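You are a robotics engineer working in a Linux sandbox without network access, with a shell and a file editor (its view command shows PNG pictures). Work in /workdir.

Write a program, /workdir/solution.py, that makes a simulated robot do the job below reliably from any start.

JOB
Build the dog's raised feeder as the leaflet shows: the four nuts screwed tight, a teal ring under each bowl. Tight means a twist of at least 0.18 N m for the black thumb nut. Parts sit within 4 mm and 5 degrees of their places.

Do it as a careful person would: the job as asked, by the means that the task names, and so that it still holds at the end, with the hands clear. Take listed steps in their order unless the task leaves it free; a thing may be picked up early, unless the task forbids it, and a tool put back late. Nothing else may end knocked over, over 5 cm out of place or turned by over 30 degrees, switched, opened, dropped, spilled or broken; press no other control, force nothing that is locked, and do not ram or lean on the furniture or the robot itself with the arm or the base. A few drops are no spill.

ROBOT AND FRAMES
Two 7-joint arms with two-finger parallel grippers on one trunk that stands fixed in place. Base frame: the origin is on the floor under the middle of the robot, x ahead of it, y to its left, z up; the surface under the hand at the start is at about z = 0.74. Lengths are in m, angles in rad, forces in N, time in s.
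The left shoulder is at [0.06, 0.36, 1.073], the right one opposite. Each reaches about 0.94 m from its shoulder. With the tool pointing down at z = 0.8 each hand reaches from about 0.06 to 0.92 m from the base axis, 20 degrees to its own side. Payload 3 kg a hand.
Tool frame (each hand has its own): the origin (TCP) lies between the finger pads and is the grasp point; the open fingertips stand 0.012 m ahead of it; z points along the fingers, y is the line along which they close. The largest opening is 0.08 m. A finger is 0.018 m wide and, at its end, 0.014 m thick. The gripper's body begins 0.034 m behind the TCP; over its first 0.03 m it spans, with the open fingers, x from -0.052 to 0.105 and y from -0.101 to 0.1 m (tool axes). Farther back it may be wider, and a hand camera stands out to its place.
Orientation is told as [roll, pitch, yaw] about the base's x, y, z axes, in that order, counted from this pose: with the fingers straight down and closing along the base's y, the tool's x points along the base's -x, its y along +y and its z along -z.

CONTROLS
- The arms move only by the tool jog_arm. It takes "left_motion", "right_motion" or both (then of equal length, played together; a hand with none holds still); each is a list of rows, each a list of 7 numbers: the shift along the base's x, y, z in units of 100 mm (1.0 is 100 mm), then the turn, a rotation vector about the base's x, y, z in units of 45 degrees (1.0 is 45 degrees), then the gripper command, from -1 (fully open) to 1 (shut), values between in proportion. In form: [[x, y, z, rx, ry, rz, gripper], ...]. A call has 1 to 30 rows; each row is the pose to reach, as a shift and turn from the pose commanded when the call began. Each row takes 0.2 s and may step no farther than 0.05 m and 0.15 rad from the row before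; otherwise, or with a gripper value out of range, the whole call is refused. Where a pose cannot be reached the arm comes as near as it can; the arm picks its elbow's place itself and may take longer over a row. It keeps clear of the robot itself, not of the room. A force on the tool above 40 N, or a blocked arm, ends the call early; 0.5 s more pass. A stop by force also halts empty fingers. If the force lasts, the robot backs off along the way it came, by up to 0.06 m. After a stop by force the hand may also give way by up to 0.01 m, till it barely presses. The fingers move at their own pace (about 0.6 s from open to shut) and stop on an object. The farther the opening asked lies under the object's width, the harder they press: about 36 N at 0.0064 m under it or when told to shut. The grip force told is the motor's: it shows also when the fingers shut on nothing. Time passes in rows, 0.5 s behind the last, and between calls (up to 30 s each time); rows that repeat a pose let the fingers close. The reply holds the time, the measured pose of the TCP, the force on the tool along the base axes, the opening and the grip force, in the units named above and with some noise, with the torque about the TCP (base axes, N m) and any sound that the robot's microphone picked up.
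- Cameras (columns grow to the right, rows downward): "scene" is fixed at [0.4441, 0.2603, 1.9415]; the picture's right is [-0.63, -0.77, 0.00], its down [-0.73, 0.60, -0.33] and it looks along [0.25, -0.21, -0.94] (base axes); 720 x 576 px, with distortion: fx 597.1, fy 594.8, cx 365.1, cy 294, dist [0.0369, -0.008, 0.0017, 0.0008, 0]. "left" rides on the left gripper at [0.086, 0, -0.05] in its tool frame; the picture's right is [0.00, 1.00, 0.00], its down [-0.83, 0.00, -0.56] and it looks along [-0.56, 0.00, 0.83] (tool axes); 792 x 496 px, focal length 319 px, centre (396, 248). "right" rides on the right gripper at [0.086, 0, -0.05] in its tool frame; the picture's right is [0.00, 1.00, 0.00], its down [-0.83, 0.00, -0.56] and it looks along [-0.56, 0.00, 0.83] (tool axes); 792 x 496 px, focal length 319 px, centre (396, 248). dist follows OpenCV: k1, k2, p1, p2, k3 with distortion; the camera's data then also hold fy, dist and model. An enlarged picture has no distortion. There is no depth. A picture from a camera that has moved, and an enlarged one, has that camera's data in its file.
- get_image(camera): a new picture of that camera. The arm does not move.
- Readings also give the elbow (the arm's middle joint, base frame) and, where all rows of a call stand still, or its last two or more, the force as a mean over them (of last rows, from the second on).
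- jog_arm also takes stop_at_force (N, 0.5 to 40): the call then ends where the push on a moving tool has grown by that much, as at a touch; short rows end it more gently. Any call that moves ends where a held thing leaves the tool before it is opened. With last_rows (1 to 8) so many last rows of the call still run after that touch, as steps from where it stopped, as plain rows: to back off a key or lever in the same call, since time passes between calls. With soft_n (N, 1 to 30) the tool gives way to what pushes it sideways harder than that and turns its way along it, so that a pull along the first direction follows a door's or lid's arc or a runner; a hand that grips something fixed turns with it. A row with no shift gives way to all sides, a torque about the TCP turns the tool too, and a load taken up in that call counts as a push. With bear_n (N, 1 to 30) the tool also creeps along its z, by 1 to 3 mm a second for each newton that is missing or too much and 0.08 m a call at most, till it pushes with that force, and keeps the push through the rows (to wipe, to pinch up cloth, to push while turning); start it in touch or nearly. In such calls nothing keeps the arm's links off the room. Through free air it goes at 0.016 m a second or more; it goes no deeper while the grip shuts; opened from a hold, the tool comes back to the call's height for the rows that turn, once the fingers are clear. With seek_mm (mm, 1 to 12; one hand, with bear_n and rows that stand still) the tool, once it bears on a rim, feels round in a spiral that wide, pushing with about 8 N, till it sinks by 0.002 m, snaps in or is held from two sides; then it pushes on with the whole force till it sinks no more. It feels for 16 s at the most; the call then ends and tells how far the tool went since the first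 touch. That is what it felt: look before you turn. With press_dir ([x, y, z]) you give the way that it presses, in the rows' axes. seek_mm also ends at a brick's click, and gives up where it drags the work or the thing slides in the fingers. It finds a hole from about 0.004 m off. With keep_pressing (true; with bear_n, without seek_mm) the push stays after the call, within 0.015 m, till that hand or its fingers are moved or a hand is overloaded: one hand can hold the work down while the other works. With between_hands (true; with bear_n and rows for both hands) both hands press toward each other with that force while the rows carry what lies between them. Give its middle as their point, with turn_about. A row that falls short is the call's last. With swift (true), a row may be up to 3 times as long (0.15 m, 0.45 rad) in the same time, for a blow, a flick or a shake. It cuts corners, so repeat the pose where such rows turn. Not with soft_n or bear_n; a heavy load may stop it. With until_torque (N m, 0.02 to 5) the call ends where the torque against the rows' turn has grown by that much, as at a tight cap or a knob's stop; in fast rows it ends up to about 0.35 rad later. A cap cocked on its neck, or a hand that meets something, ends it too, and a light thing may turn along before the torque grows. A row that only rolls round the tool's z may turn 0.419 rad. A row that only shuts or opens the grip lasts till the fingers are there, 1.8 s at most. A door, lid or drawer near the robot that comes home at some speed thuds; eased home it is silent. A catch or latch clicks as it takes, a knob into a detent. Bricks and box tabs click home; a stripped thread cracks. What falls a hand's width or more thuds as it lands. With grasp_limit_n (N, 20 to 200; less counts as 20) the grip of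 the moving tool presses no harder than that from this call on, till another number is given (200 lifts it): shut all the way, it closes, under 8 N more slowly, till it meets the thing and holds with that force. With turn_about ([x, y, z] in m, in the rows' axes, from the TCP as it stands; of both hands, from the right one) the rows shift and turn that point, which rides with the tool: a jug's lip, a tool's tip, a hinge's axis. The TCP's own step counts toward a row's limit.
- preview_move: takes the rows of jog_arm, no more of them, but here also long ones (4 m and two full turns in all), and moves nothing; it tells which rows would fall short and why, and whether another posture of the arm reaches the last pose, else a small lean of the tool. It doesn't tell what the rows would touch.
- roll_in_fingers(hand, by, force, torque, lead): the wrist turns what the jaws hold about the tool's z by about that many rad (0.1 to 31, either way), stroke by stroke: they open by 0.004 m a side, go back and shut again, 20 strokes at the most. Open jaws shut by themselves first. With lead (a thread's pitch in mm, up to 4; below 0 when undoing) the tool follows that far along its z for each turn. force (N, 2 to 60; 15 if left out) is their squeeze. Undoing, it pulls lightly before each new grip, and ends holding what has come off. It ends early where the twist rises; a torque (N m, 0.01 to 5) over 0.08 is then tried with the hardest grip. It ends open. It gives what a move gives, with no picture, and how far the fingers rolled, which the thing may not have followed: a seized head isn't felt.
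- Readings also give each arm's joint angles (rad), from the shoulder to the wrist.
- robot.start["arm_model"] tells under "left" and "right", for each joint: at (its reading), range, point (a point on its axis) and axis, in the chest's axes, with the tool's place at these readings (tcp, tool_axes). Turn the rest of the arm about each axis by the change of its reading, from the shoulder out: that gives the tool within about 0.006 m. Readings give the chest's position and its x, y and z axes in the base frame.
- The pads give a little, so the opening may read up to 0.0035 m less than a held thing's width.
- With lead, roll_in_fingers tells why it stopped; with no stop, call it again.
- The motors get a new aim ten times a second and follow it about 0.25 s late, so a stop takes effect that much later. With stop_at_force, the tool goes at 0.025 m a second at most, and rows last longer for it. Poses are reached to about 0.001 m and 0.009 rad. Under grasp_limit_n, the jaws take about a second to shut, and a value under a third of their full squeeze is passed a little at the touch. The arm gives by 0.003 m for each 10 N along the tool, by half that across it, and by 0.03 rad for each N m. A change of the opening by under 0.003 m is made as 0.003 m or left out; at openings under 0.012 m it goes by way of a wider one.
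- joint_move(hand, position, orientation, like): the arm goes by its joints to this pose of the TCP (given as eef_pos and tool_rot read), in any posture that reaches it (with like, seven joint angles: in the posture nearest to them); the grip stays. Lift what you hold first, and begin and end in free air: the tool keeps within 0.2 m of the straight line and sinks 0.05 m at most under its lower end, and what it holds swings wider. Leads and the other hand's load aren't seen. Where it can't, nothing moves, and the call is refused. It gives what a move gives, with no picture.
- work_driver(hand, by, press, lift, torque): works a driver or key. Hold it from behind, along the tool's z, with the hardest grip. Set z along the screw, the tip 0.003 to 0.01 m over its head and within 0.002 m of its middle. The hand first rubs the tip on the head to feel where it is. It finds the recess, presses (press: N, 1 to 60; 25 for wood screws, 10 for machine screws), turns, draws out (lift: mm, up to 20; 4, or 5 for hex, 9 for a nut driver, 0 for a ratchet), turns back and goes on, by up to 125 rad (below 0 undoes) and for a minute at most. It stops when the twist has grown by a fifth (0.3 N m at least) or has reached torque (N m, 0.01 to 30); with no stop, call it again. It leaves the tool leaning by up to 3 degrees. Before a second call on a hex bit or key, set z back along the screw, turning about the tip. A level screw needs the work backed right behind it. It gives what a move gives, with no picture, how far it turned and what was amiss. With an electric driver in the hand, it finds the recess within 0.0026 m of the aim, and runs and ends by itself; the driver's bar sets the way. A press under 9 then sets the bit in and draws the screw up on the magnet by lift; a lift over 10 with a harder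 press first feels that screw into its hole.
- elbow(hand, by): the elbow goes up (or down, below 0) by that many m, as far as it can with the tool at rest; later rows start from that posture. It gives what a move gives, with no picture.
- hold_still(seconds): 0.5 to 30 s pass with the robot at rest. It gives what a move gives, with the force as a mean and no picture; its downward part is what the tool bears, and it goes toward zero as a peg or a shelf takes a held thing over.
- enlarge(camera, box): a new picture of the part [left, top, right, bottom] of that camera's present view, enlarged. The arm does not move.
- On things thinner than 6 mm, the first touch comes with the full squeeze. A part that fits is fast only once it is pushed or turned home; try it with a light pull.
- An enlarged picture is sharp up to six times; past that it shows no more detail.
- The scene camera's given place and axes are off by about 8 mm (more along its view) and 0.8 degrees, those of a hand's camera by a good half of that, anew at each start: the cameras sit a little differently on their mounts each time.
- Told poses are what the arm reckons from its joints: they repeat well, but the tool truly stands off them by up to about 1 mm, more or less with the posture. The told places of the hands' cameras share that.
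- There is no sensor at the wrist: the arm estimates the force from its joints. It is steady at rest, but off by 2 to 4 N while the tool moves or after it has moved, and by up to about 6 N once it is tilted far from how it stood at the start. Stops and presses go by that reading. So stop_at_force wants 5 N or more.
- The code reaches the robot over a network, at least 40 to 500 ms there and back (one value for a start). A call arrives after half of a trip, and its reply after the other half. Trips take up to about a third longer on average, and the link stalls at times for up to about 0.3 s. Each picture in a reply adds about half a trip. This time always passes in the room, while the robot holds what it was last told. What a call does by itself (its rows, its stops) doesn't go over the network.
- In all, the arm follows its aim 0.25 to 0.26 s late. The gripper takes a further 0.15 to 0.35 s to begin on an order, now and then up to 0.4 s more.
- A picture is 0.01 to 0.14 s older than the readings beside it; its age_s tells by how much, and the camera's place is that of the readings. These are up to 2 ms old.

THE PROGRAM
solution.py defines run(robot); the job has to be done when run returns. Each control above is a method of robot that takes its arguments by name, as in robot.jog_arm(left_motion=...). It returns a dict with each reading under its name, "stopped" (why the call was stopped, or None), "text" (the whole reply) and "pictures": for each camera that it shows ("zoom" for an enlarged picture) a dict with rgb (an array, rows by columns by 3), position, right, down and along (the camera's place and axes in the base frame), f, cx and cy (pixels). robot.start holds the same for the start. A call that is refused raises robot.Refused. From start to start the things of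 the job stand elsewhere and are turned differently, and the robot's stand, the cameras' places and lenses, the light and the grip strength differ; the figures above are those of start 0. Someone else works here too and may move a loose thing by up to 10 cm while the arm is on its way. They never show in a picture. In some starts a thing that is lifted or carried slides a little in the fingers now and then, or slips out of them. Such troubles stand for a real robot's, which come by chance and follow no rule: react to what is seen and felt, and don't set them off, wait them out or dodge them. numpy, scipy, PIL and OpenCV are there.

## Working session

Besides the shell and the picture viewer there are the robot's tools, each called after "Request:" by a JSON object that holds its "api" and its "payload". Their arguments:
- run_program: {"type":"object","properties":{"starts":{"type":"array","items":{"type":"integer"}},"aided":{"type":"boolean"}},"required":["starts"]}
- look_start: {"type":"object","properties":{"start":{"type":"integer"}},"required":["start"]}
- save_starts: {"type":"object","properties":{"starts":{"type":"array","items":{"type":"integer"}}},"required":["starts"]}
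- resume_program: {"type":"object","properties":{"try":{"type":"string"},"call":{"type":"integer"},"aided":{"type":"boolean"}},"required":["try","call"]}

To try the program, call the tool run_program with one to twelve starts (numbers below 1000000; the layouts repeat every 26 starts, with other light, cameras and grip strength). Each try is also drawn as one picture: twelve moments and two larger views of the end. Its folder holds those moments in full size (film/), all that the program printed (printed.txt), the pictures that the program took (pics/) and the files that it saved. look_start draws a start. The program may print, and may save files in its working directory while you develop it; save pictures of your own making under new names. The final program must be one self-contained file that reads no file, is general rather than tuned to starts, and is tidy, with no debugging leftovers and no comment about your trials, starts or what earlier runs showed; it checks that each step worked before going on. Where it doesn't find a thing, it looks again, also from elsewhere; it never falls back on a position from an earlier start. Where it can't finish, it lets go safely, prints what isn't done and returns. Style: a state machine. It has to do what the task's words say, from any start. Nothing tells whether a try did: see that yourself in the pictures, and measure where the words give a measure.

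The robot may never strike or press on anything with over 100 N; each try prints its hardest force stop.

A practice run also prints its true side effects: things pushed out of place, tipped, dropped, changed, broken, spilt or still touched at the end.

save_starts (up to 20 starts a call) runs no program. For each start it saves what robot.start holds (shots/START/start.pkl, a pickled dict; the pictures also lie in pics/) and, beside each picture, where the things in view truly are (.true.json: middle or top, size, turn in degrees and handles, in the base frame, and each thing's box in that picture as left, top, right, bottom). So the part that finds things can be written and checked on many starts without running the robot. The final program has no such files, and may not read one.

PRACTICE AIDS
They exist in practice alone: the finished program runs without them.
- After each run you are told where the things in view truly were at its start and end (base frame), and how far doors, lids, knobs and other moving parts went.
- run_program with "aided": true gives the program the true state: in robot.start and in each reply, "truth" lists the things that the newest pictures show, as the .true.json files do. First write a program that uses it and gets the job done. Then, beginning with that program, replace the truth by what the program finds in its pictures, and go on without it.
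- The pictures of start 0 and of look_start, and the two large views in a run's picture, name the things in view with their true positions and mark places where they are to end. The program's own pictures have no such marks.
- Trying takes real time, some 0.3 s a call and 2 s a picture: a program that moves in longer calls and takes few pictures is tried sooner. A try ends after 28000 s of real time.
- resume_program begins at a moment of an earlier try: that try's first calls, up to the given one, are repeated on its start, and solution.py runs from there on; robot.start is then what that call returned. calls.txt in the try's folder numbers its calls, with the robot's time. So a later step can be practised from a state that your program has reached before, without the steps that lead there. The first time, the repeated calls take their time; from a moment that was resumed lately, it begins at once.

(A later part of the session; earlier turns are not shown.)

```bash
cd /workdir; ls; ls dev dev/src; cat dev/src/a_geo.py dev/src/b_vision.py
```

```text
dev
pics
runs
shots
solution.py
start0
dev:
ba.py
col.py
core.py
e1.py
e2.py
e3.py
e4.py
e5.py
e6.py
e7.py
e8.py
e9.py
fing.pkl
fing.py
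fing2.pkl
geo.py
grip.py
lib0.py
load.py
s1.png
s2.png
s3.png
sheet.py
src
t_cal.py
t_col.py
t_dbg.py
t_dims.py
t_far.py
t_find.py
t_fing.py
t_nut.py
t_plan.py
t_shape.py
t_wrist.py
truth.py

dev/src:
a_geo.py
b_vision.py
c_parts.py
d_plan.py
e_rig.py
"""Builds the dog's raised feeder: legs, top, nuts, rings and bowls."""
import itertools
from dataclasses import dataclass, field

import cv2
import numpy as np
from numpy.linalg import inv, norm
from scipy.spatial.transform import Rotation

MM = 0.001
DEG = np.pi / 180
X, Y, Z = np.eye(3)
HANDS = ("left", "right")


# ---------------------------------------------------------------- poses (4 x 4)

def frame(place=(0, 0, 0), axes=np.eye(3)):
    """A pose, or a stack of poses if the arguments are stacks."""
    place, axes = np.asarray(place, float), np.asarray(axes, float)
    pose = np.zeros(np.broadcast_shapes(place.shape[:-1], axes.shape[:-2]) + (4, 4))
    pose[..., :3, :3], pose[..., :3, 3], pose[..., 3, 3] = axes, place, 1
    return pose


def turn(axis, angle=1.0):
    return frame(axes=Rotation.from_rotvec(np.multiply.outer(angle, axis)).as_matrix())


def carry(pose, points):
    """Points of a pose's own frame, in the frame that the pose is given in."""
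    return points @ pose[..., :3, :3].swapaxes(-1, -2) + pose[..., None, :3, 3]


def at(pose):
    return pose[..., :3, 3]


def shifted(pose, by):
    return frame(by) @ pose


def turn_between(a, b):
    return Rotation.from_matrix(b[:3, :3] @ a[:3, :3].T).as_rotvec()


def heading(pose):
    return np.arctan2(pose[..., 1, 0], pose[..., 0, 0])


def lean(pose):
    """Angle between a pose's z and the vertical."""
    return np.arccos(np.clip(pose[..., 2, 2], -1, 1))


def wrapped(angle):
    return (angle + np.pi) % (2 * np.pi) - np.pi


def flat(poses):
    return np.reshape(poses, (-1, 4, 4))


def unit(vectors):
    return vectors / (norm(vectors, axis=-1, keepdims=True) + 1e-12)


def grid(*axes):
    return np.stack(np.meshgrid(*axes, indexing="ij"), -1).reshape(-1, len(axes))


def span(low, high, step):
    return np.linspace(low, high, int(round((high - low) / step)) + 1)


# ---------------------------------------------------------------- shapes

class Shape:
    """The edges of a rigid thing. Each edge point knows the two faces that meet there."""

    def __init__(self, colour=None, marks=((0, 0, 0),), spacing=2 * MM):
        self.colour, self.marks, self.spacing = colour, np.array(marks, float), spacing
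        self.edges = np.zeros((0, 4, 3))
        self.barrels, self.lids = [], []

    def add(self, points, tangents, face, other_face):
        rows = np.stack(np.broadcast_arrays(points, tangents, face, other_face), 1)
        self.edges = np.concatenate([self.edges, rows])
        return self

    def line(self, a, b, face, other_face):
        count = int(norm(b - a) / self.spacing) + 1
        steps = (np.arange(count)[:, None] + 0.5) / count
        return self.add(a + (b - a) * steps, unit(b - a), face, other_face)

    def rim(self, radius, z, side, up, middle=(0, 0)):
        """A circular edge; side is 1 round a barrel, -1 round an opening, 0 round a dark hole."""
        count = max(int(2 * np.pi * radius / self.spacing), 16)
        angles = np.linspace(0, 2 * np.pi, count, endpoint=False)[:, None]
        out = np.cos(angles) * X + np.sin(angles) * Y
        return self.add([*middle, z] + radius * out, np.cross(Z, out), side * out if side else up * Z, up * Z)

    def barrel(self, radius, low, high, middle=(0, 0)):
        """The two side outlines of a cylinder, which move with the eye."""
        count = int((high - low) / self.spacing) + 1
        self.barrels += [(*middle, z, radius) for z in np.linspace(low, high, count + 2)[1:-1]]
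        return self

    def lid(self, inner, outer, z, middle=(0, 0)):
        """A flat ring that hides the edges behind it."""
        self.lids.append((np.array([*middle, z]), inner, outer))
        return self

    def slab(self, half, low, high, corner=10 * MM):
        for out, along in ((X, Y), (-X, Y), (Y, X), (-Y, X)):
            middle, reach = out * [*half, 0], along * (along[:2] @ half - corner)
            for z, up in ((low, -Z), (high, Z)):
                self.line(middle - reach + z * Z, middle + reach + z * Z, out, up)
        return self

    def outline(self, eyes, stride=1):
        """For each eye: points, tangents, outward directions (zero on creases), visibility."""
        points, tangents, *faces = self.edges[::stride].transpose(1, 0, 2)
        sight = eyes[:, None] - points
        first, second = ((sight * face).sum(-1) > 0 for face in faces)
        columns = [np.broadcast_to(points, sight.shape), np.broadcast_to(tangents, sight.shape),
                   (first ^ second)[..., None] * (faces[0] + faces[1]), first | second]
        for side in (-1, 1) if self.barrels else ():
            barrels = np.array(self.barrels[::stride])
            level = (eyes[:, None] - barrels[:, :3]) * [1, 1, 0]
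            cos = barrels[:, 3:] / np.maximum(norm(level, axis=-1, keepdims=True), barrels[:, 3:])
            out = cos * unit(level) + side * np.sqrt(1 - cos ** 2) * np.cross(Z, unit(level))
            more = barrels[:, :3] + barrels[:, 3:] * out, 0 * out + Z, out, cos[..., 0] < 1
            columns = [np.concatenate(pair, 1) for pair in zip(columns, more)]
        points, seen = columns[0], columns[3]
        sight = eyes[:, None] - points
        for middle, inner, outer in self.lids:
            share = (middle[2] - points[..., 2]) / (sight[..., 2] + 1e-9)
            radius = norm(points + share[..., None] * sight - middle, axis=-1)
            seen &= ~((share > 1e-4) & (share < 1) & (radius > inner) & (radius < outer))
        return columns


# One finger, from the middle of its pad: the edges that its camera sees, and the room it takes.
FINGER_EDGES = MM * np.array([
    [(8.82, 1.0, 10.03), (8.91, 13.0, 10.21)], [(8.71, 9.48, 9.7), (8.68, 9.46, -5.2)],
    [(8.91, 14.17, 8.4), (8.77, 14.39, -5.4)], [(8.8, 8.01, -5.54), (-8.8, 8.02, -5.59)],
    [(8.57, 8.12, -5.45), (10.01, 18.49, -22.99)], [(9.02, 15.49, -5.17), (9.75, 24.06, -19.43)],
    [(-8.69, 7.73, -5.67), (-10.55, 15.98, -18.76)], [(-8.75, 0.0, -5.04), (-8.91, 8.0, -5.18)]])
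FINGER_BLOCKS = MM * np.array([
    [(x, y, z) for x in (-10, 10) for y, z in corners] for corners in (
        ((-1, 11), (15, 11), (-1, -6), (16, -6)),
        ((7, -5), (16, -5), (16, -22), (27, -22)),
        ((12, -19), (28, -19), (12, -40), (30, -40)))])


def both_fingers(points, width):
    return [(points + width / 2 * Y) * [1, side, 1] for side in (-1, 1)]


def finger_shape(width):
    shape = Shape(spacing=0.8 * MM)
    for a, b in np.concatenate(both_fingers(FINGER_EDGES, width)):
        shape.line(a, b, X, X)
    return shape


# ---------------------------------------------------------------- pictures

MOUNT = frame((0.086, 0, -0.05), np.c_[Y, -X, Z]) @ turn(X, -np.arctan2(0.5632, 0.8263))

# The tests that a material passes: weights of red, blue, brightness, colourfulness and 1.
COLOURS = {"white": [(0, 0, 1, -1.5, 0.3)], "black": [(0, 0, 0, -3, 0.45), (0, 0, -1.2, 0, 0.15)],
           "bamboo": [(-2, -2, 0, 0, -0.24)], "teal": [(-1, 0, 0, 0, -0.3)], "grey": [(0, 0, 0, -2.5, 0.35)]}


class View:
    """A hand camera's picture, with the camera's true pose and a map of what is hidden."""

    def __init__(self, picture, mount=MOUNT, cast=(0, 0)):
        axes = np.c_[picture["right"], picture["down"], picture["along"]]
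        self.tool = frame(picture["position"], Rotation.from_matrix(axes).as_matrix()) @ inv(MOUNT)
        self.eye = self.tool @ mount
        self.focal, self.centre = picture["f"], np.array([picture["cx"], picture["cy"]]) - 0.5
        self.rgb = cv2.GaussianBlur(picture["rgb"].astype(np.float32), (0, 0), 0.7) + 10
        self.log = np.log(self.rgb)
        self.size, self.cast, self.maps = np.array(self.rgb.shape[1::-1]), cast, {}
        self.floor = np.zeros(self.log.shape[:2], np.float32)

    def project(self, points):
        local = (points - at(self.eye)) @ self.eye[:3, :3]
        return self.focal * local[..., :2] / np.maximum(local[..., 2:], MM) + self.centre

    def hide(self, points, height=np.inf):
        """Marks the hull of these points as hiding all that is lower than the height."""
        if ((points - at(self.eye)) @ self.eye[:3, 2]).min() > MM:
            hull, mask = cv2.convexHull(np.clip(self.project(points), -9999, 9999).astype(np.int32)), 0 * self.floor
            cv2.fillConvexPoly(mask, hull, min(height, 9))
            self.floor = np.maximum(self.floor, mask)

    def shows(self, points):
        return sample(self.floor, self.project(points), 9) < points[..., 2]

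    def tint(self):
        return self.log[..., [0, 2]] - self.log[..., 1:2] - np.float32(self.cast)

    def likeness(self, colour, pixels):
        if colour not in self.maps:
            tint, light = cv2.GaussianBlur(self.tint(), (0, 0), 0.7), self.log.mean(2)
            cues = np.dstack([tint, light - light.mean(), norm(tint, axis=2), 0 * light + 1])
            self.maps[colour] = cues @ np.float32(COLOURS[colour]).T
        return sample(self.maps[colour], pixels)

    def trace(self, shape, poses, stride=1):
        """The outline at each pose: points, pixels, outward normals, which are silhouette, seen."""
        eyes = carry(inv(poses), at(self.eye)[None])[:, 0]
        points, tangents, outward, seen = shape.outline(eyes, stride)
        place = carry(poses, points)
        pixels = self.project(place)
        along, out = (self.project(carry(poses, points + 0.1 * MM * way)) - pixels
                      for way in (tangents, outward))
        normals = unit(along[..., ::-1] * [1, -1])
        normals *= np.where((normals * out).sum(-1) < 0, -1, 1)[..., None]
        return place, pixels, normals, outward.any(-1), seen & self.shows(place)


def sample(image, pixels, outside=None):
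    spots = np.clip(pixels, -9, 9999).reshape(-1, 2).astype(np.float32)
    padded = np.pad(spots, ((0, 1024 - len(spots) % 1024), (0, 0))).reshape(-1, 1024, 2)
    border = cv2.BORDER_REPLICATE if outside is None else cv2.BORDER_CONSTANT
    values = cv2.remap(image, padded, None, cv2.INTER_LINEAR, borderMode=border, borderValue=outside or 0)
    return values.reshape(-1, *image.shape[2:])[:len(spots)].reshape(pixels.shape[:-1] + image.shape[2:])


def contrast(view, colour, inside, outside, silhouette):
    """The change across an edge; it counts against a silhouette if it goes the wrong way."""
    change = norm(sample(view.log, inside) - sample(view.log, outside), axis=-1)
    if colour is None:
        return change
    inner, outer = view.likeness(colour, inside), view.likeness(colour, outside)
    drop = np.minimum((inner - outer).max(-1), 2 * inner.min(-1) + 0.4)
    return np.where(silhouette, np.clip(drop, -0.1, 2 * change), change)


def match(shape, poses, views, gap, stride=1):
    """How well (up to 1) the pictures show the shape at each pose, give or take the gap.
    A picture counts the more, the larger it shows the thing."""
    total, count, points = np.zeros((3, len(poses)))
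    for view in views:
        pixels, size = view.project(at(poses)), norm(shape.edges[:, 0], axis=1).max()
        scale = view.focal / norm(at(poses) - at(view.eye), axis=1)
        shown = np.flatnonzero((abs(pixels - view.size / 2) < view.size / 2 + 2 * size * scale[:, None]).all(1))
        for some in np.array_split(shown, len(shown) // 1000 + 1):
            place, pixels, normals, silhouette, seen = view.trace(shape, poses[some], stride)
            width = view.focal * gap / norm(place - at(view.eye), axis=-1, keepdims=True)
            step = normals * np.maximum(width, 2)
            change = contrast(view, shape.colour, pixels - step, pixels + step, silhouette)
            weight = seen * np.where(silhouette | ~silhouette.any(1, keepdims=True), 1, 0.3)
            total[some] += scale[some] ** 2 * (weight * np.tanh(change / 0.3)).sum(1)
            count[some] += scale[some] ** 2 * weight.sum(1)
            points[some] += weight.sum(1)
    return total / (count + 1e-9) * np.minimum(points / (0.25 * len(shape.edges) / stride), 1)


def find_edges(view, shape, pose, reach):
    """For each outline point in view: the offset (px) of the nearest clear edge, and its weight."""
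    traced = view.trace(shape, pose[None])
    place, pixels, normals, silhouette = (column[traced[-1]] for column in traced[:-1])
    scale = view.focal / ((place - at(view.eye)) @ view.eye[:3, 2])
    step = np.maximum(reach * scale, 2.5) / 10
    ticks = np.arange(-11, 12)
    line = pixels[:, None] + (normals * step[:, None])[:, None] * ticks[:, None]
    half = (normals * np.maximum(step, 0.7)[:, None])[:, None]
    aside = normals[:, None, ::-1] * [1, -1] * np.clip(0.4 * MM * scale, 0.7, 3)[:, None, None]
    pairs = [(line + k * aside - half, line + k * aside + half) for k in (-1, 0, 1)]
    strength = np.mean([contrast(view, shape.colour, *pair, silhouette[:, None]) for pair in pairs], 0)
    slope = norm(sum(sample(view.rgb, a) - sample(view.rgb, b) for a, b in pairs), axis=-1)
    before, here, after = slope[:, :-2], slope[:, 1:-1], slope[:, 2:]
    merit = np.tanh(strength[:, 1:-1] / 0.15) * (here >= np.maximum(before, after))
    best = np.arange(len(place)), (merit * np.exp(-(ticks[1:-1] / 12) ** 2)).argmax(1)
    bend = np.minimum(before[best] - 2 * here[best] + after[best], -1e-6)
    offset = (best[1] - 10 + np.clip((before[best] - after[best]) / (2 * bend), -1, 1)) * step
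    weight = np.clip(2.5 * merit[best] - 0.5, 0, 1)
    return place, normals, offset, weight, 10 * step


def fit(shape, pose, views, freedom, reaches, axes=np.eye(3)):
    """Moves the shape onto the edges in the pictures. Freedom says how far it may be expected to
    shift along and turn about the axes. Returns the pose and the share of its outline found."""
    ways = np.kron(np.eye(2), axes) * freedom
    moved, found = np.zeros(6), 0.0
    for reach in reaches:
        rows = []
        for view in views:
            place, normals, offset, weight, width = find_edges(view, shape, pose, reach)
            pushes = ways[:3].T[:, None] + np.cross(ways[3:].T[:, None], place - at(pose))
            slope = ((view.project(place + 1e-3 * pushes) - view.project(place)) * normals).sum(-1)
            rows.append(np.c_[1e3 * slope.T, offset, weight, width])
        rows = np.concatenate(rows)
        if len(rows) < 12:
            return pose, 0.0
        slope, (offset, weight, width) = rows[:, :6], rows[:, 6:].T
        change = np.zeros(6)
        for looseness in (0.6, 0.4, 0.3, 0.2, 0.2):
            noise = looseness * width
            trust = weight / (noise ** 2 + (offset - slope @ change) ** 2) / 4
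            change = np.linalg.solve(slope.T @ (slope * trust[:, None]) + np.eye(6),
                                     slope.T @ (trust * offset) - moved)
        moved += change
        found = np.mean(weight * (abs(offset - slope @ change) < 0.35 * width))
        twist = ways @ change
        pose = frame(at(pose) + twist[:3], turn(twist[3:])[:3, :3] @ pose[:3, :3])
    return pose, found


def find_mount(views, width, mount=None):
    """Where a hand's camera truly sits, from how it sees its own fingers."""
    shape, tool = finger_shape(width), views[0].tool
    for view in views:
        view.eye = tool @ MOUNT
    if mount is None:
        shifts = grid(span(-11, 11, 1), span(-11, 11, 1), span(-18, 18, 1.5)) * MM
        poses = tool @ frame(shifts @ MOUNT[:3, :3].T)
        pose = poses[match(shape, poses, views, 0.7 * MM, 4).argmax()]
    else:
        pose = tool @ MOUNT @ inv(mount)
    eye = tool @ MOUNT
    pose, found = fit(shape, pose, views, [8 * MM] * 3 + [0.5 * DEG] * 3,
                      MM * np.array([1.5, 1, 0.6, 0.4, 0.25, 0.25]))
    return inv(pose) @ eye, found
```

```bash
cd /workdir; cat dev/src/c_parts.py dev/src/d_plan.py
```

```text
# ---------------------------------------------------------------- the parts

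TABLE, BOARD = 0.740, 0.748
BASE_TOP, PLATE_TOP, ROD_TIP = 0.7606, 0.8406, 0.859
RODS = [(-0.07, 0.16), (0.07, 0.16), (-0.07, -0.16), (0.07, -0.16)]
HOLES = [(0, 0.078), (0, -0.078)]
HALF = np.array([0.09, 0.18])
ROD_TIPS = np.array([(*rod, ROD_TIP - BASE_TOP) for rod in RODS])
RISERS = np.array([(-0.126, 0.048, 0.014), (0.126, 0.048, 0.014)])


def tube(shape, outer, inner, low, high):
    for z, up in ((low, -1), (high, 1)):
        shape.rim(outer, z, 1, up).lid(inner, outer, z)
    return shape.barrel(outer, low, high)


def leg_shape():
    shape = tube(Shape("white"), 14.05 * MM, 0, -34.3 * MM, 34.3 * MM)
    return shape.rim(4.5 * MM, 35 * MM, 0, 1).rim(4.5 * MM, -35 * MM, 0, -1)


def nut_shape():
    shape = Shape("black", spacing=1.5 * MM)
    tube(shape, 14 * MM, 0, -4.3 * MM, 9.3 * MM)
    shape.rim(8.9 * MM, -9.8 * MM, 1, -1).barrel(8.9 * MM, -9.8 * MM, -4.3 * MM)
    return shape.rim(4.1 * MM, 10 * MM, 0, 1).rim(4.1 * MM, -10 * MM, 0, -1)


def ring_shape():
    shape = Shape("teal", [0.063 * way for way in (X, Y, -X, -Y)], 6 * MM)
    tube(shape, 69.9 * MM, 59 * MM, 5.6 * MM, 7.1 * MM)
    shape.rim(61.7 * MM, -7.3 * MM, 1, -1).lid(59 * MM, 61.7 * MM, -7.3 * MM)
    return shape.rim(59 * MM, 7.1 * MM, -1, 1).rim(59 * MM, -7.3 * MM, -1, -1)


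def bowl_shape():
    shape = Shape("grey", [0.062 * way + 0.024 * Z for way in (X, Y, -X, -Y)], 5 * MM)
    return shape.rim(67.2 * MM, 23.8 * MM, 0, 1).rim(56 * MM, 23.8 * MM, 0, 1)


def base_shape():
    marks = [(x, 0.8 * y, 0) for x, y in RODS] + [(*hole, 0) for hole in HOLES]
    return Shape("bamboo", marks, 5 * MM).slab(HALF, -16.7 * MM, 0)


def plate_shape():
    shape = Shape("bamboo", [(0, 0, 0)] + [(x, 0.85 * y, 0) for x, y in RODS], 5 * MM)
    shape.slab(HALF - 0.2 * MM, -9.8 * MM, 0)
    for hole in HOLES:
        shape.rim(63.7 * MM, 0, -1, 1, hole).rim(63.7 * MM, -9.8 * MM, -1, -1, hole)
        shape.lid(63.7 * MM, 90 * MM, 0, hole)
    for rod in RODS:
        shape.rim(4.65 * MM, 0, 0, 1, rod)
    return shape


def rod_shape():
    """The end of a rod, from the middle of its tip."""
    shape = Shape(spacing=0.8 * MM).barrel(3.9 * MM, -16 * MM, -1.5 * MM)
    return shape.rim(2.9 * MM, 0, 0, 1).rim(3.9 * MM, -1.2 * MM, 1, 1).lid(0, 2.9 * MM, 0)


def board_shape(half, rows):
    marks = grid([-0.9, 0, 0.9], rows, [0]) * [*half, 0]
    return Shape("grey", marks, 8 * MM).slab(np.array(half), -8 * MM, 0, 5 * MM)


def drum(radius, low, high):
    angles = span(0, 330, 30) * DEG
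    return np.array([(radius * np.cos(a), radius * np.sin(a), z) for a in angles for z in (low, high)])


def block(half, thickness):
    return grid([-half[0], half[0]], [-half[1], half[1]], [-thickness, 0])


def standing(height, yaws=(0,)):
    return frame(height * Z) @ turn(Z, np.array(yaws) * DEG)


def lying(yaws):
    return standing(13.5 * MM, yaws) @ turn(Y, 90 * DEG)


def grips(place, tilts, slope=0.0, flips=(0,)):
    """Ways to hold a part, each with a cost: poses of the tool in the part's frame."""
    start = frame(place) @ turn(X, -slope)
    return [((tilt / 30) ** 2, start @ turn(Z, flip * DEG) @ turn(Y, tilt * DEG) @ DOWN)
            for tilt in sorted(tilts, key=abs) for flip in flips]


@dataclass(eq=False)
class Kind:
    name: str
    count: int
    shape: Shape
    body: np.ndarray      # corners of a hull round it
    stances: np.ndarray   # the poses in which it can rest on level ground at the origin
    step: float           # of the search grid
    sure: float           # the match that counts as found
    seats: list = ()      # where it belongs, in the base's frame
    twins: np.ndarray = None  # the turns that leave it looking the same
    grips: list = ()
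    width: float = 0.0    # between the shut jaws
    opening: float = 0.0  # of the jaws to take it and to let it go
    drop: float = 0.0     # it is let go this far above its seat

    @property
    def radius(self):
        return self.body[:, 0].max()

    @property
    def slab(self):
        return len(self.body) == 8


DOWN = frame(axes=np.diag([-1, 1, -1]))
SPINS = turn(Z, span(0, 350, 10) * DEG)
PARTS_HALF, BOWLS_HALF = (0.185, 0.145), (0.155, 0.155)

PARTS_BOARD = Kind("parts board", 1, board_shape(PARTS_HALF, [-0.9, -0.6]), block(PARTS_HALF, 8 * MM),
                   standing(8 * MM, span(-15, 15, 3)), 10 * MM, 0.4)
BOWL_BOARD = Kind("bowl board", 1, board_shape(BOWLS_HALF, [-0.9, 0, 0.9]), block(BOWLS_HALF, 8 * MM),
                  standing(8 * MM, span(-45, 41, 4)), 10 * MM, 0.4)
BASE = Kind("base", 1, base_shape(), block(HALF, 17 * MM), standing(BASE_TOP - TABLE, span(-24, 24, 3)),
            7 * MM, 0.5)
PLATE = Kind("top", 1, plate_shape(), block(HALF, 10 * MM), standing(24 * MM, span(-87, 90, 3)), 7 * MM, 0.55,
             seats=[(0, 0, 0.08)], twins=SPINS[::18], grips=grips(-4 * MM * Z, [0]),
             width=0.0277, opening=0.056, drop=1 * MM)
LEG = Kind("leg", 4, leg_shape(), drum(14 * MM, -35 * MM, 35 * MM),
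           np.r_[standing(35 * MM), lying(span(0, 165, 15))], 4 * MM, 0.5,
           seats=[(*rod, 0.035) for rod in RODS], twins=np.r_[SPINS, turn(Y, np.pi) @ SPINS],
           grips=grips(24 * MM * Z, span(-90, 90, 5)), width=0.0266, opening=0.042, drop=8 * MM)
NUT = Kind("nut", 4, nut_shape(), drum(14 * MM, -10 * MM, 10 * MM),
           np.r_[standing(10 * MM), standing(10 * MM) @ DOWN, lying(span(0, 330, 30))], 3 * MM, 0.5,
           seats=[(*rod, 0.0975) for rod in RODS], twins=SPINS,
           grips=grips(2.5 * MM * Z, span(-180, 175, 5)), width=0.0268, opening=0.042, drop=1 * MM)
RING = Kind("ring", 2, ring_shape(), drum(70 * MM, -7 * MM, 7 * MM), standing(8 * MM), 4 * MM, 0.5,
            seats=[(*hole, 0.0752) for hole in HOLES], twins=SPINS,
            grips=grips((0, 0.0645, 0.010), span(-30, 30, 10), flips=(0, 180)),
            width=0.0098, opening=0.036, drop=5 * MM)
BOWL = Kind("bowl", 2, bowl_shape(), np.r_[drum(68 * MM, 22 * MM, 24 * MM), drum(46 * MM, -24 * MM, 0)],
            standing(24.5 * MM), 3 * MM, 0.55, seats=[(*hole, 0.0615) for hole in HOLES], twins=SPINS,
            grips=grips((0, 0.054, 0.0115), span(-30, 30, 10), 12.6 * DEG, (0, 180)),
            width=0.004, opening=0.044, drop=16 * MM)


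def promising(kind, views, places, stance):
    """The places where the pictures have the thing's colour on its body and less of it around."""
    def colour(spots):
        total, seen = 0, 0
        for view in views:
            shown = view.shows(spots)
            total = total + shown * np.tanh(view.likeness(kind.shape.colour, view.project(spots)).min(-1))
            seen = seen + shown
        return np.where(seen > 0, total / np.maximum(seen, 1), np.nan)

    marks, misses = carry(stance, kind.shape.marks), np.zeros(len(places))
    for mark in marks:
        value = colour(places + mark)
        misses += np.where(np.isnan(value), 0.4, value < 0)
        places, misses = (values[misses <= len(marks) / 3] for values in (places, misses))
    limit = 4000 if stance[2, 2] > 0.9 else 600
    if len(marks) == 1 and len(places) > limit:
        around = np.nan_to_num([colour(places + marks[0] + way) for way in drum(24 * MM, 0, 0)[::4]])
        places = places[np.argsort(around.mean(0) - colour(places + marks[0]))[:limit]]
    return frame(places) @ stance


def evidence(kind, poses, views, gap, stride=1):
    """The match of the outline at each pose, and for a leg or nut also that of the dark hole."""
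    outline = match(kind.shape, poses, views, gap, stride)
    if kind not in (LEG, NUT):
        return outline
    total, count = np.zeros((2, len(poses)))
    for view, end in itertools.product(views, (kind.body[0, 2], kind.body[1, 2])):
        spots = carry(poses, np.r_[[end * Z], drum(7 * MM, end, end)[::4]])
        sight = at(view.eye) - spots[:, 0]
        facing = np.sign(end) * (unit(sight) * poses[:, :3, 2]).sum(1) > 0.5
        weight = facing * view.shows(spots).all(1) * (view.focal / norm(sight, axis=1)) ** 2
        light = sample(view.log, view.project(spots)).mean(-1)
        total += weight * np.tanh(np.maximum(light[:, 1:].min(1) - light[:, 0], 0) / 0.25)
        count += weight
    return np.where(count > 0, 0.65 * outline + 0.35 * total / (count + 1e-9), 0.85 * outline)


def settle(kind, pose, views):
    """The fitted pose of a thing that rests near the given one, and how well it matches."""
    large = kind.body.max() > 0.05
    level = kind.slab and kind is not PLATE
    tilt = 0.3 * DEG if level else 3 * DEG
    freedom = [10 * MM, 10 * MM, 2 * MM if level else 6 * MM, tilt, tilt, 8 * DEG]
    reaches = [9, 7, 5, 3, 2, 1, 1] if large else [4, 3, 2, 1.2, 0.8]
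    pose, found = fit(kind.shape, pose, views, freedom, MM * np.array(reaches))
    return pose, evidence(kind, pose[None], views, 1.5 * MM)[0] * (0.7 + 0.3 * found)


def cover(views, kind, pose):
    """Tells the views what a thing hides."""
    corners = carry(pose, kind.body)
    for view in views if kind is not RING else ():
        view.hide(corners, corners[:, 2].max() - 1.5 * MM)


def search(kind, views, places, count):
    """Up to a count of things that rest on the ground at these places: their poses and matches."""
    poses = np.concatenate([promising(kind, views, places, stance) for stance in kind.stances])
    if len(poses) > 1500:
        rough = evidence(kind, poses, views, kind.step, len(kind.shape.edges) // 30 | 1)
        poses = poses[np.argsort(-rough)[:1500]]
    scores, found = evidence(kind, poses, views, 0.7 * kind.step, 3), []
    for _ in range(count + 3):
        if len(found) == count or not (scores > 0.2).any():
            break
        here, fits = norm(at(poses) - at(poses[scores.argmax()]), axis=1) < max(kind.radius, 40 * MM), []
        while len(fits) < 4 and (scores[here] > 0.6 * max([0.3] + [score for _, score in fits])).any():
            best = poses[(scores * here).argmax()]
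            fits.append(settle(kind, best, views))
            scores[(norm(at(poses) - at(best), axis=1) < 2.5 * kind.step) & (poses[:, :3, 2] @ best[:3, 2] > 0.5)] = 0
        pose, score = max(fits, key=lambda item: item[1])
        scores[norm(at(poses) - at(pose), axis=1) < 1.7 * kind.radius] = 0
        if score > kind.sure:
            found.append((pose, score))
            cover(views, kind, pose)
            near = (norm(at(poses) - at(pose), axis=1) < 0.12) & (scores > 0) & (len(found) < count)
            scores[near] = evidence(kind, poses[near], views, 0.7 * kind.step, 3)
    return found


# ---------------------------------------------------------------- room and reach

@dataclass(eq=False)
class Part:
    kind: Kind
    pose: np.ndarray
    seat: int = None  # which of its kind's seats it is in
    tight: bool = False


def columns(parts):
    """The room that the parts take, as upright columns with rounded corners:
    rows of x, y, heading, half length, half width, corner radius, top."""
    rows = []
    for part in parts:
        kind, pose = part.kind, part.pose
        top, way = carry(pose, kind.body)[:, 2].max(), heading(pose)
        if kind.slab:
            rows.append((*at(pose)[:2], way, *kind.body[-1, :2], 0, top))
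        else:
            x, y = pose[:2, 2] * kind.body[:, 2].max()
            rows.append((*at(pose)[:2], np.arctan2(y, x), np.hypot(x, y), 0, kind.radius, top))
        if kind is BASE:
            rows += [(x, y, 0, 0, 0, 4 * MM, z) for x, y, z in carry(pose, ROD_TIPS)]
        if kind is PARTS_BOARD:
            rows += [(x, y, way, 7 * MM, 0.092, 0, z) for x, y, z in carry(pose, RISERS)]
    return np.reshape(rows, (-1, 7))


def beside(points, column):
    """The level distance of points from a column; below zero inside it."""
    x, y, way, *half, radius, _ = column
    over = abs((points[..., :2] - (x, y)) @ turn(Z, way)[:2, :2]) - half
    return norm(np.maximum(over, 0), axis=-1) + np.minimum(over.max(-1), 0) - radius


def ground(points, obstacles):
    """The height of what lies under each point."""
    level = np.full(points.shape[:-1], TABLE)
    for column in obstacles:
        level = np.where(beside(points, column) < 0, np.maximum(level, column[-1]), level)
    return level


def clearance(points, radii, obstacles, enough=30 * MM):
    """For each set of balls, its least distance from the obstacles. The height of a bare point
    (a fingertip) is well known, and so counts three times."""
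    worth = np.broadcast_to(np.where(radii > 0, 1, 3), points.shape[:-1])
    radii, heights = np.broadcast_to(radii, worth.shape), points[..., 2]
    least = np.minimum(((heights - TABLE) * worth - radii).min(1), enough)
    for column in obstacles:
        near = np.nonzero((heights - radii < column[-1] + enough) & (least[:, None] > 0))
        side, above = beside(points[near], column), (heights[near] - column[-1]) * worth[near]
        distance = np.hypot(np.maximum(side, 0), np.maximum(above, 0)) + np.minimum(np.maximum(side, above), 0)
        np.minimum.at(least, near[0], distance - radii[near])
    return least


def balls(x, y, z, radius):
    """Balls (x, y, z, radius) that fill a box given in mm."""
    middles = [span(low + radius, high - radius, 1.2 * radius) for low, high in (x, y, z)]
    return MM * grid(*middles, [radius])


HAND = np.concatenate([
    balls((-24, 24), (-104, 104), (-64, -32), 10), balls((-32, 32), (-104, 104), (-112, -58), 17),
    balls((-55, -26), (-20, 20), (-83, -40), 8), balls((72, 110), (-23, 23), (-83, -45), 19),
    balls((25, 85), (-14, 14), (-96, -68), 14), balls((-30, 30), (-100, 100), (-160, -100), 30),
    balls((-46, 46), (-46, 46), (-290, -90), 46)])
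FINGER = MM * np.array([(x, y, z) for x in (-9, 0, 9) for y, z in (
    (0, 12), (7, 12), (14, 12), (15, 3), (16, -6), (22, -14), (27, -22), (29, -30))])
SHOULDERS = {"left": np.array([0.06, 0.36, 1.073]), "right": np.array([0.06, -0.36, 1.073])}
SIDES = {"left": 1, "right": -1}


WRIST = MM * np.array([(0, y, 0, 52) for y in (-80, -55, -30, -5)] + [(0, 20, 0, 42)]
                      + [(x, -90, 0, 36) for x in (-50, -80, -110, -140)])


def wrist(hand, tools):
    """The wrist's pose at these poses of the tool: x leads away from the shoulder, y along its joint."""
    along = tools[:, :3, 2]
    flange = at(tools) - 0.207 * along
    joint = unit(np.cross(flange - SHOULDERS[hand], along))
    place = flange - 0.088 * np.cross(along, joint)
    way = unit(place - SHOULDERS[hand])
    return frame(place, np.stack([way, joint, np.cross(way, joint)], -1))


def hand_clearance(hand, tools, opening, obstacles):
    fingers = np.concatenate(both_fingers(FINGER, opening))
    points = [carry(tools, np.r_[HAND[:, :3], fingers]), carry(wrist(hand, tools), WRIST[:, :3])]
    return clearance(np.concatenate(points, 1), np.r_[HAND[:, 3], 0 * fingers[:, 0], WRIST[:, 3]], obstacles)


def coordinates(hand, tools):
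    """Tool poses as place, swing of the fingers away from straight down, roll about them as the
    wrist counts it, and the bearing from the shoulder."""
    along, out = tools[..., :3, 2], at(tools) - SHOULDERS[hand]
    swing = unit(np.cross(-Z, along)) * np.arccos(np.clip(-along[..., 2:], -1, 1))
    bearing, middle = np.arctan2(out[..., 1], out[..., 0]), -45 * DEG * SIDES[hand]
    roll = wrapped(heading(inv(turn(swing)) @ tools @ DOWN) - bearing - middle) + middle
    return at(tools), swing, roll, bearing


def strain(hand, tools):
    """How near the arm comes to its limits at each pose; infinite beyond them."""
    wrists = wrist(hand, tools)
    length, way = norm(at(wrists) - SHOULDERS[hand], axis=1), wrists[:, :3, 0]
    elbow = np.arccos(np.clip((length ** 2 + 0.0475) / (0.786 * length), -1, 1))
    bend = np.arccos(np.clip((way * tools[:, :3, 2]).sum(1), -1, 1)) - elbow + 21 * DEG
    roll = SIDES[hand] * coordinates(hand, tools)[2]
    slack = np.array([(0.7205 - length) / (10 * MM), bend / (12 * DEG),
                      (164 * DEG - abs(roll + 45 * DEG)) / (30 * DEG), -tools[:, 2, 2] / 0.2 - 2])
    cost = (np.maximum(slack, 0.1) ** -2).sum(0) + 0.1 * abs(roll)
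    return np.where((slack > 0.3).all(0), cost, np.inf)


def effort(hand, tools, opening, obstacles):
    """The cost of each pose of the tool, from reach and from nearness to things."""
    cost = strain(hand, tools)
    able = np.isfinite(cost)
    room = hand_clearance(hand, tools[able], opening, obstacles) if able.any() else 0
    cost[able] += np.where(room > 3 * MM, (12 * MM / np.maximum(room, MM)) ** 2, np.inf)
    return cost


# ---------------------------------------------------------------- plans

@dataclass(eq=False)
class Transfer:
    """One hand takes a part and puts it down at a target."""
    cost: float
    hand: str
    part: Part
    pick: np.ndarray    # the tool's pose
    hold: np.ndarray    # the part's pose in the tool's frame
    put: np.ndarray     # the tool's pose
    target: Part


RAISES = MM * np.array([0, 2, 4, 6])


def squared(pose):
    """The pose of a round part, spun about its axis till its y is level."""
    axis = pose[:3, 2]
    level = unit(np.cross(Z, axis) if abs(axis[2]) < 0.999 else np.cross(axis, X))
    return frame(at(pose), np.c_[np.cross(level, axis), level, axis])


def transfers(part, targets, parts, hands=HANDS):
    """The good ways to move a part to one of the targets, best first."""
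    kind, found = part.kind, []
    obstacles = columns([other for other in parts if other is not part])
    poses = (part.pose if kind.slab else squared(part.pose)) @ kind.twins
    for (cost, grip), hand in itertools.product(kind.grips, hands):
        if found and cost > min(plan.cost for plan in found) + 1:
            break
        picks = flat(frame(RAISES[:, None, None] * Z) @ poses @ grip)
        level = abs(picks[:, 2, 1] - grip[2, 1]) < 0.2
        picking = np.full(len(picks), np.inf)
        picking[level] = effort(hand, picks[level], kind.opening, obstacles)
        picking += np.repeat(RAISES, len(poses)) / (10 * MM)
        best = picking.argmin()
        hold = inv(picks[best]) @ poses[best % len(poses)]
        for target in targets if np.isfinite(picking[best]) else ():
            drops = RAISES / 2 + MM if target.seat is None else kind.drop + RAISES * (5 if kind is LEG else 1)
            puts = flat(frame(drops[:, None, None] * Z) @ target.pose @ kind.twins @ inv(hold))
            putting = effort(hand, puts, kind.opening, obstacles) + np.repeat(range(len(drops)), len(poses)) / 2
            turning = abs(coordinates(hand, puts)[2] - coordinates(hand, picks[best])[2])
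            putting += 0.1 * turning
            if np.isfinite(putting.min()):
                found.append(Transfer(cost + picking[best] + putting.min(), hand, part, picks[best], hold,
                                      puts[putting.argmin()], target))
    return sorted(found, key=lambda plan: plan.cost)
```

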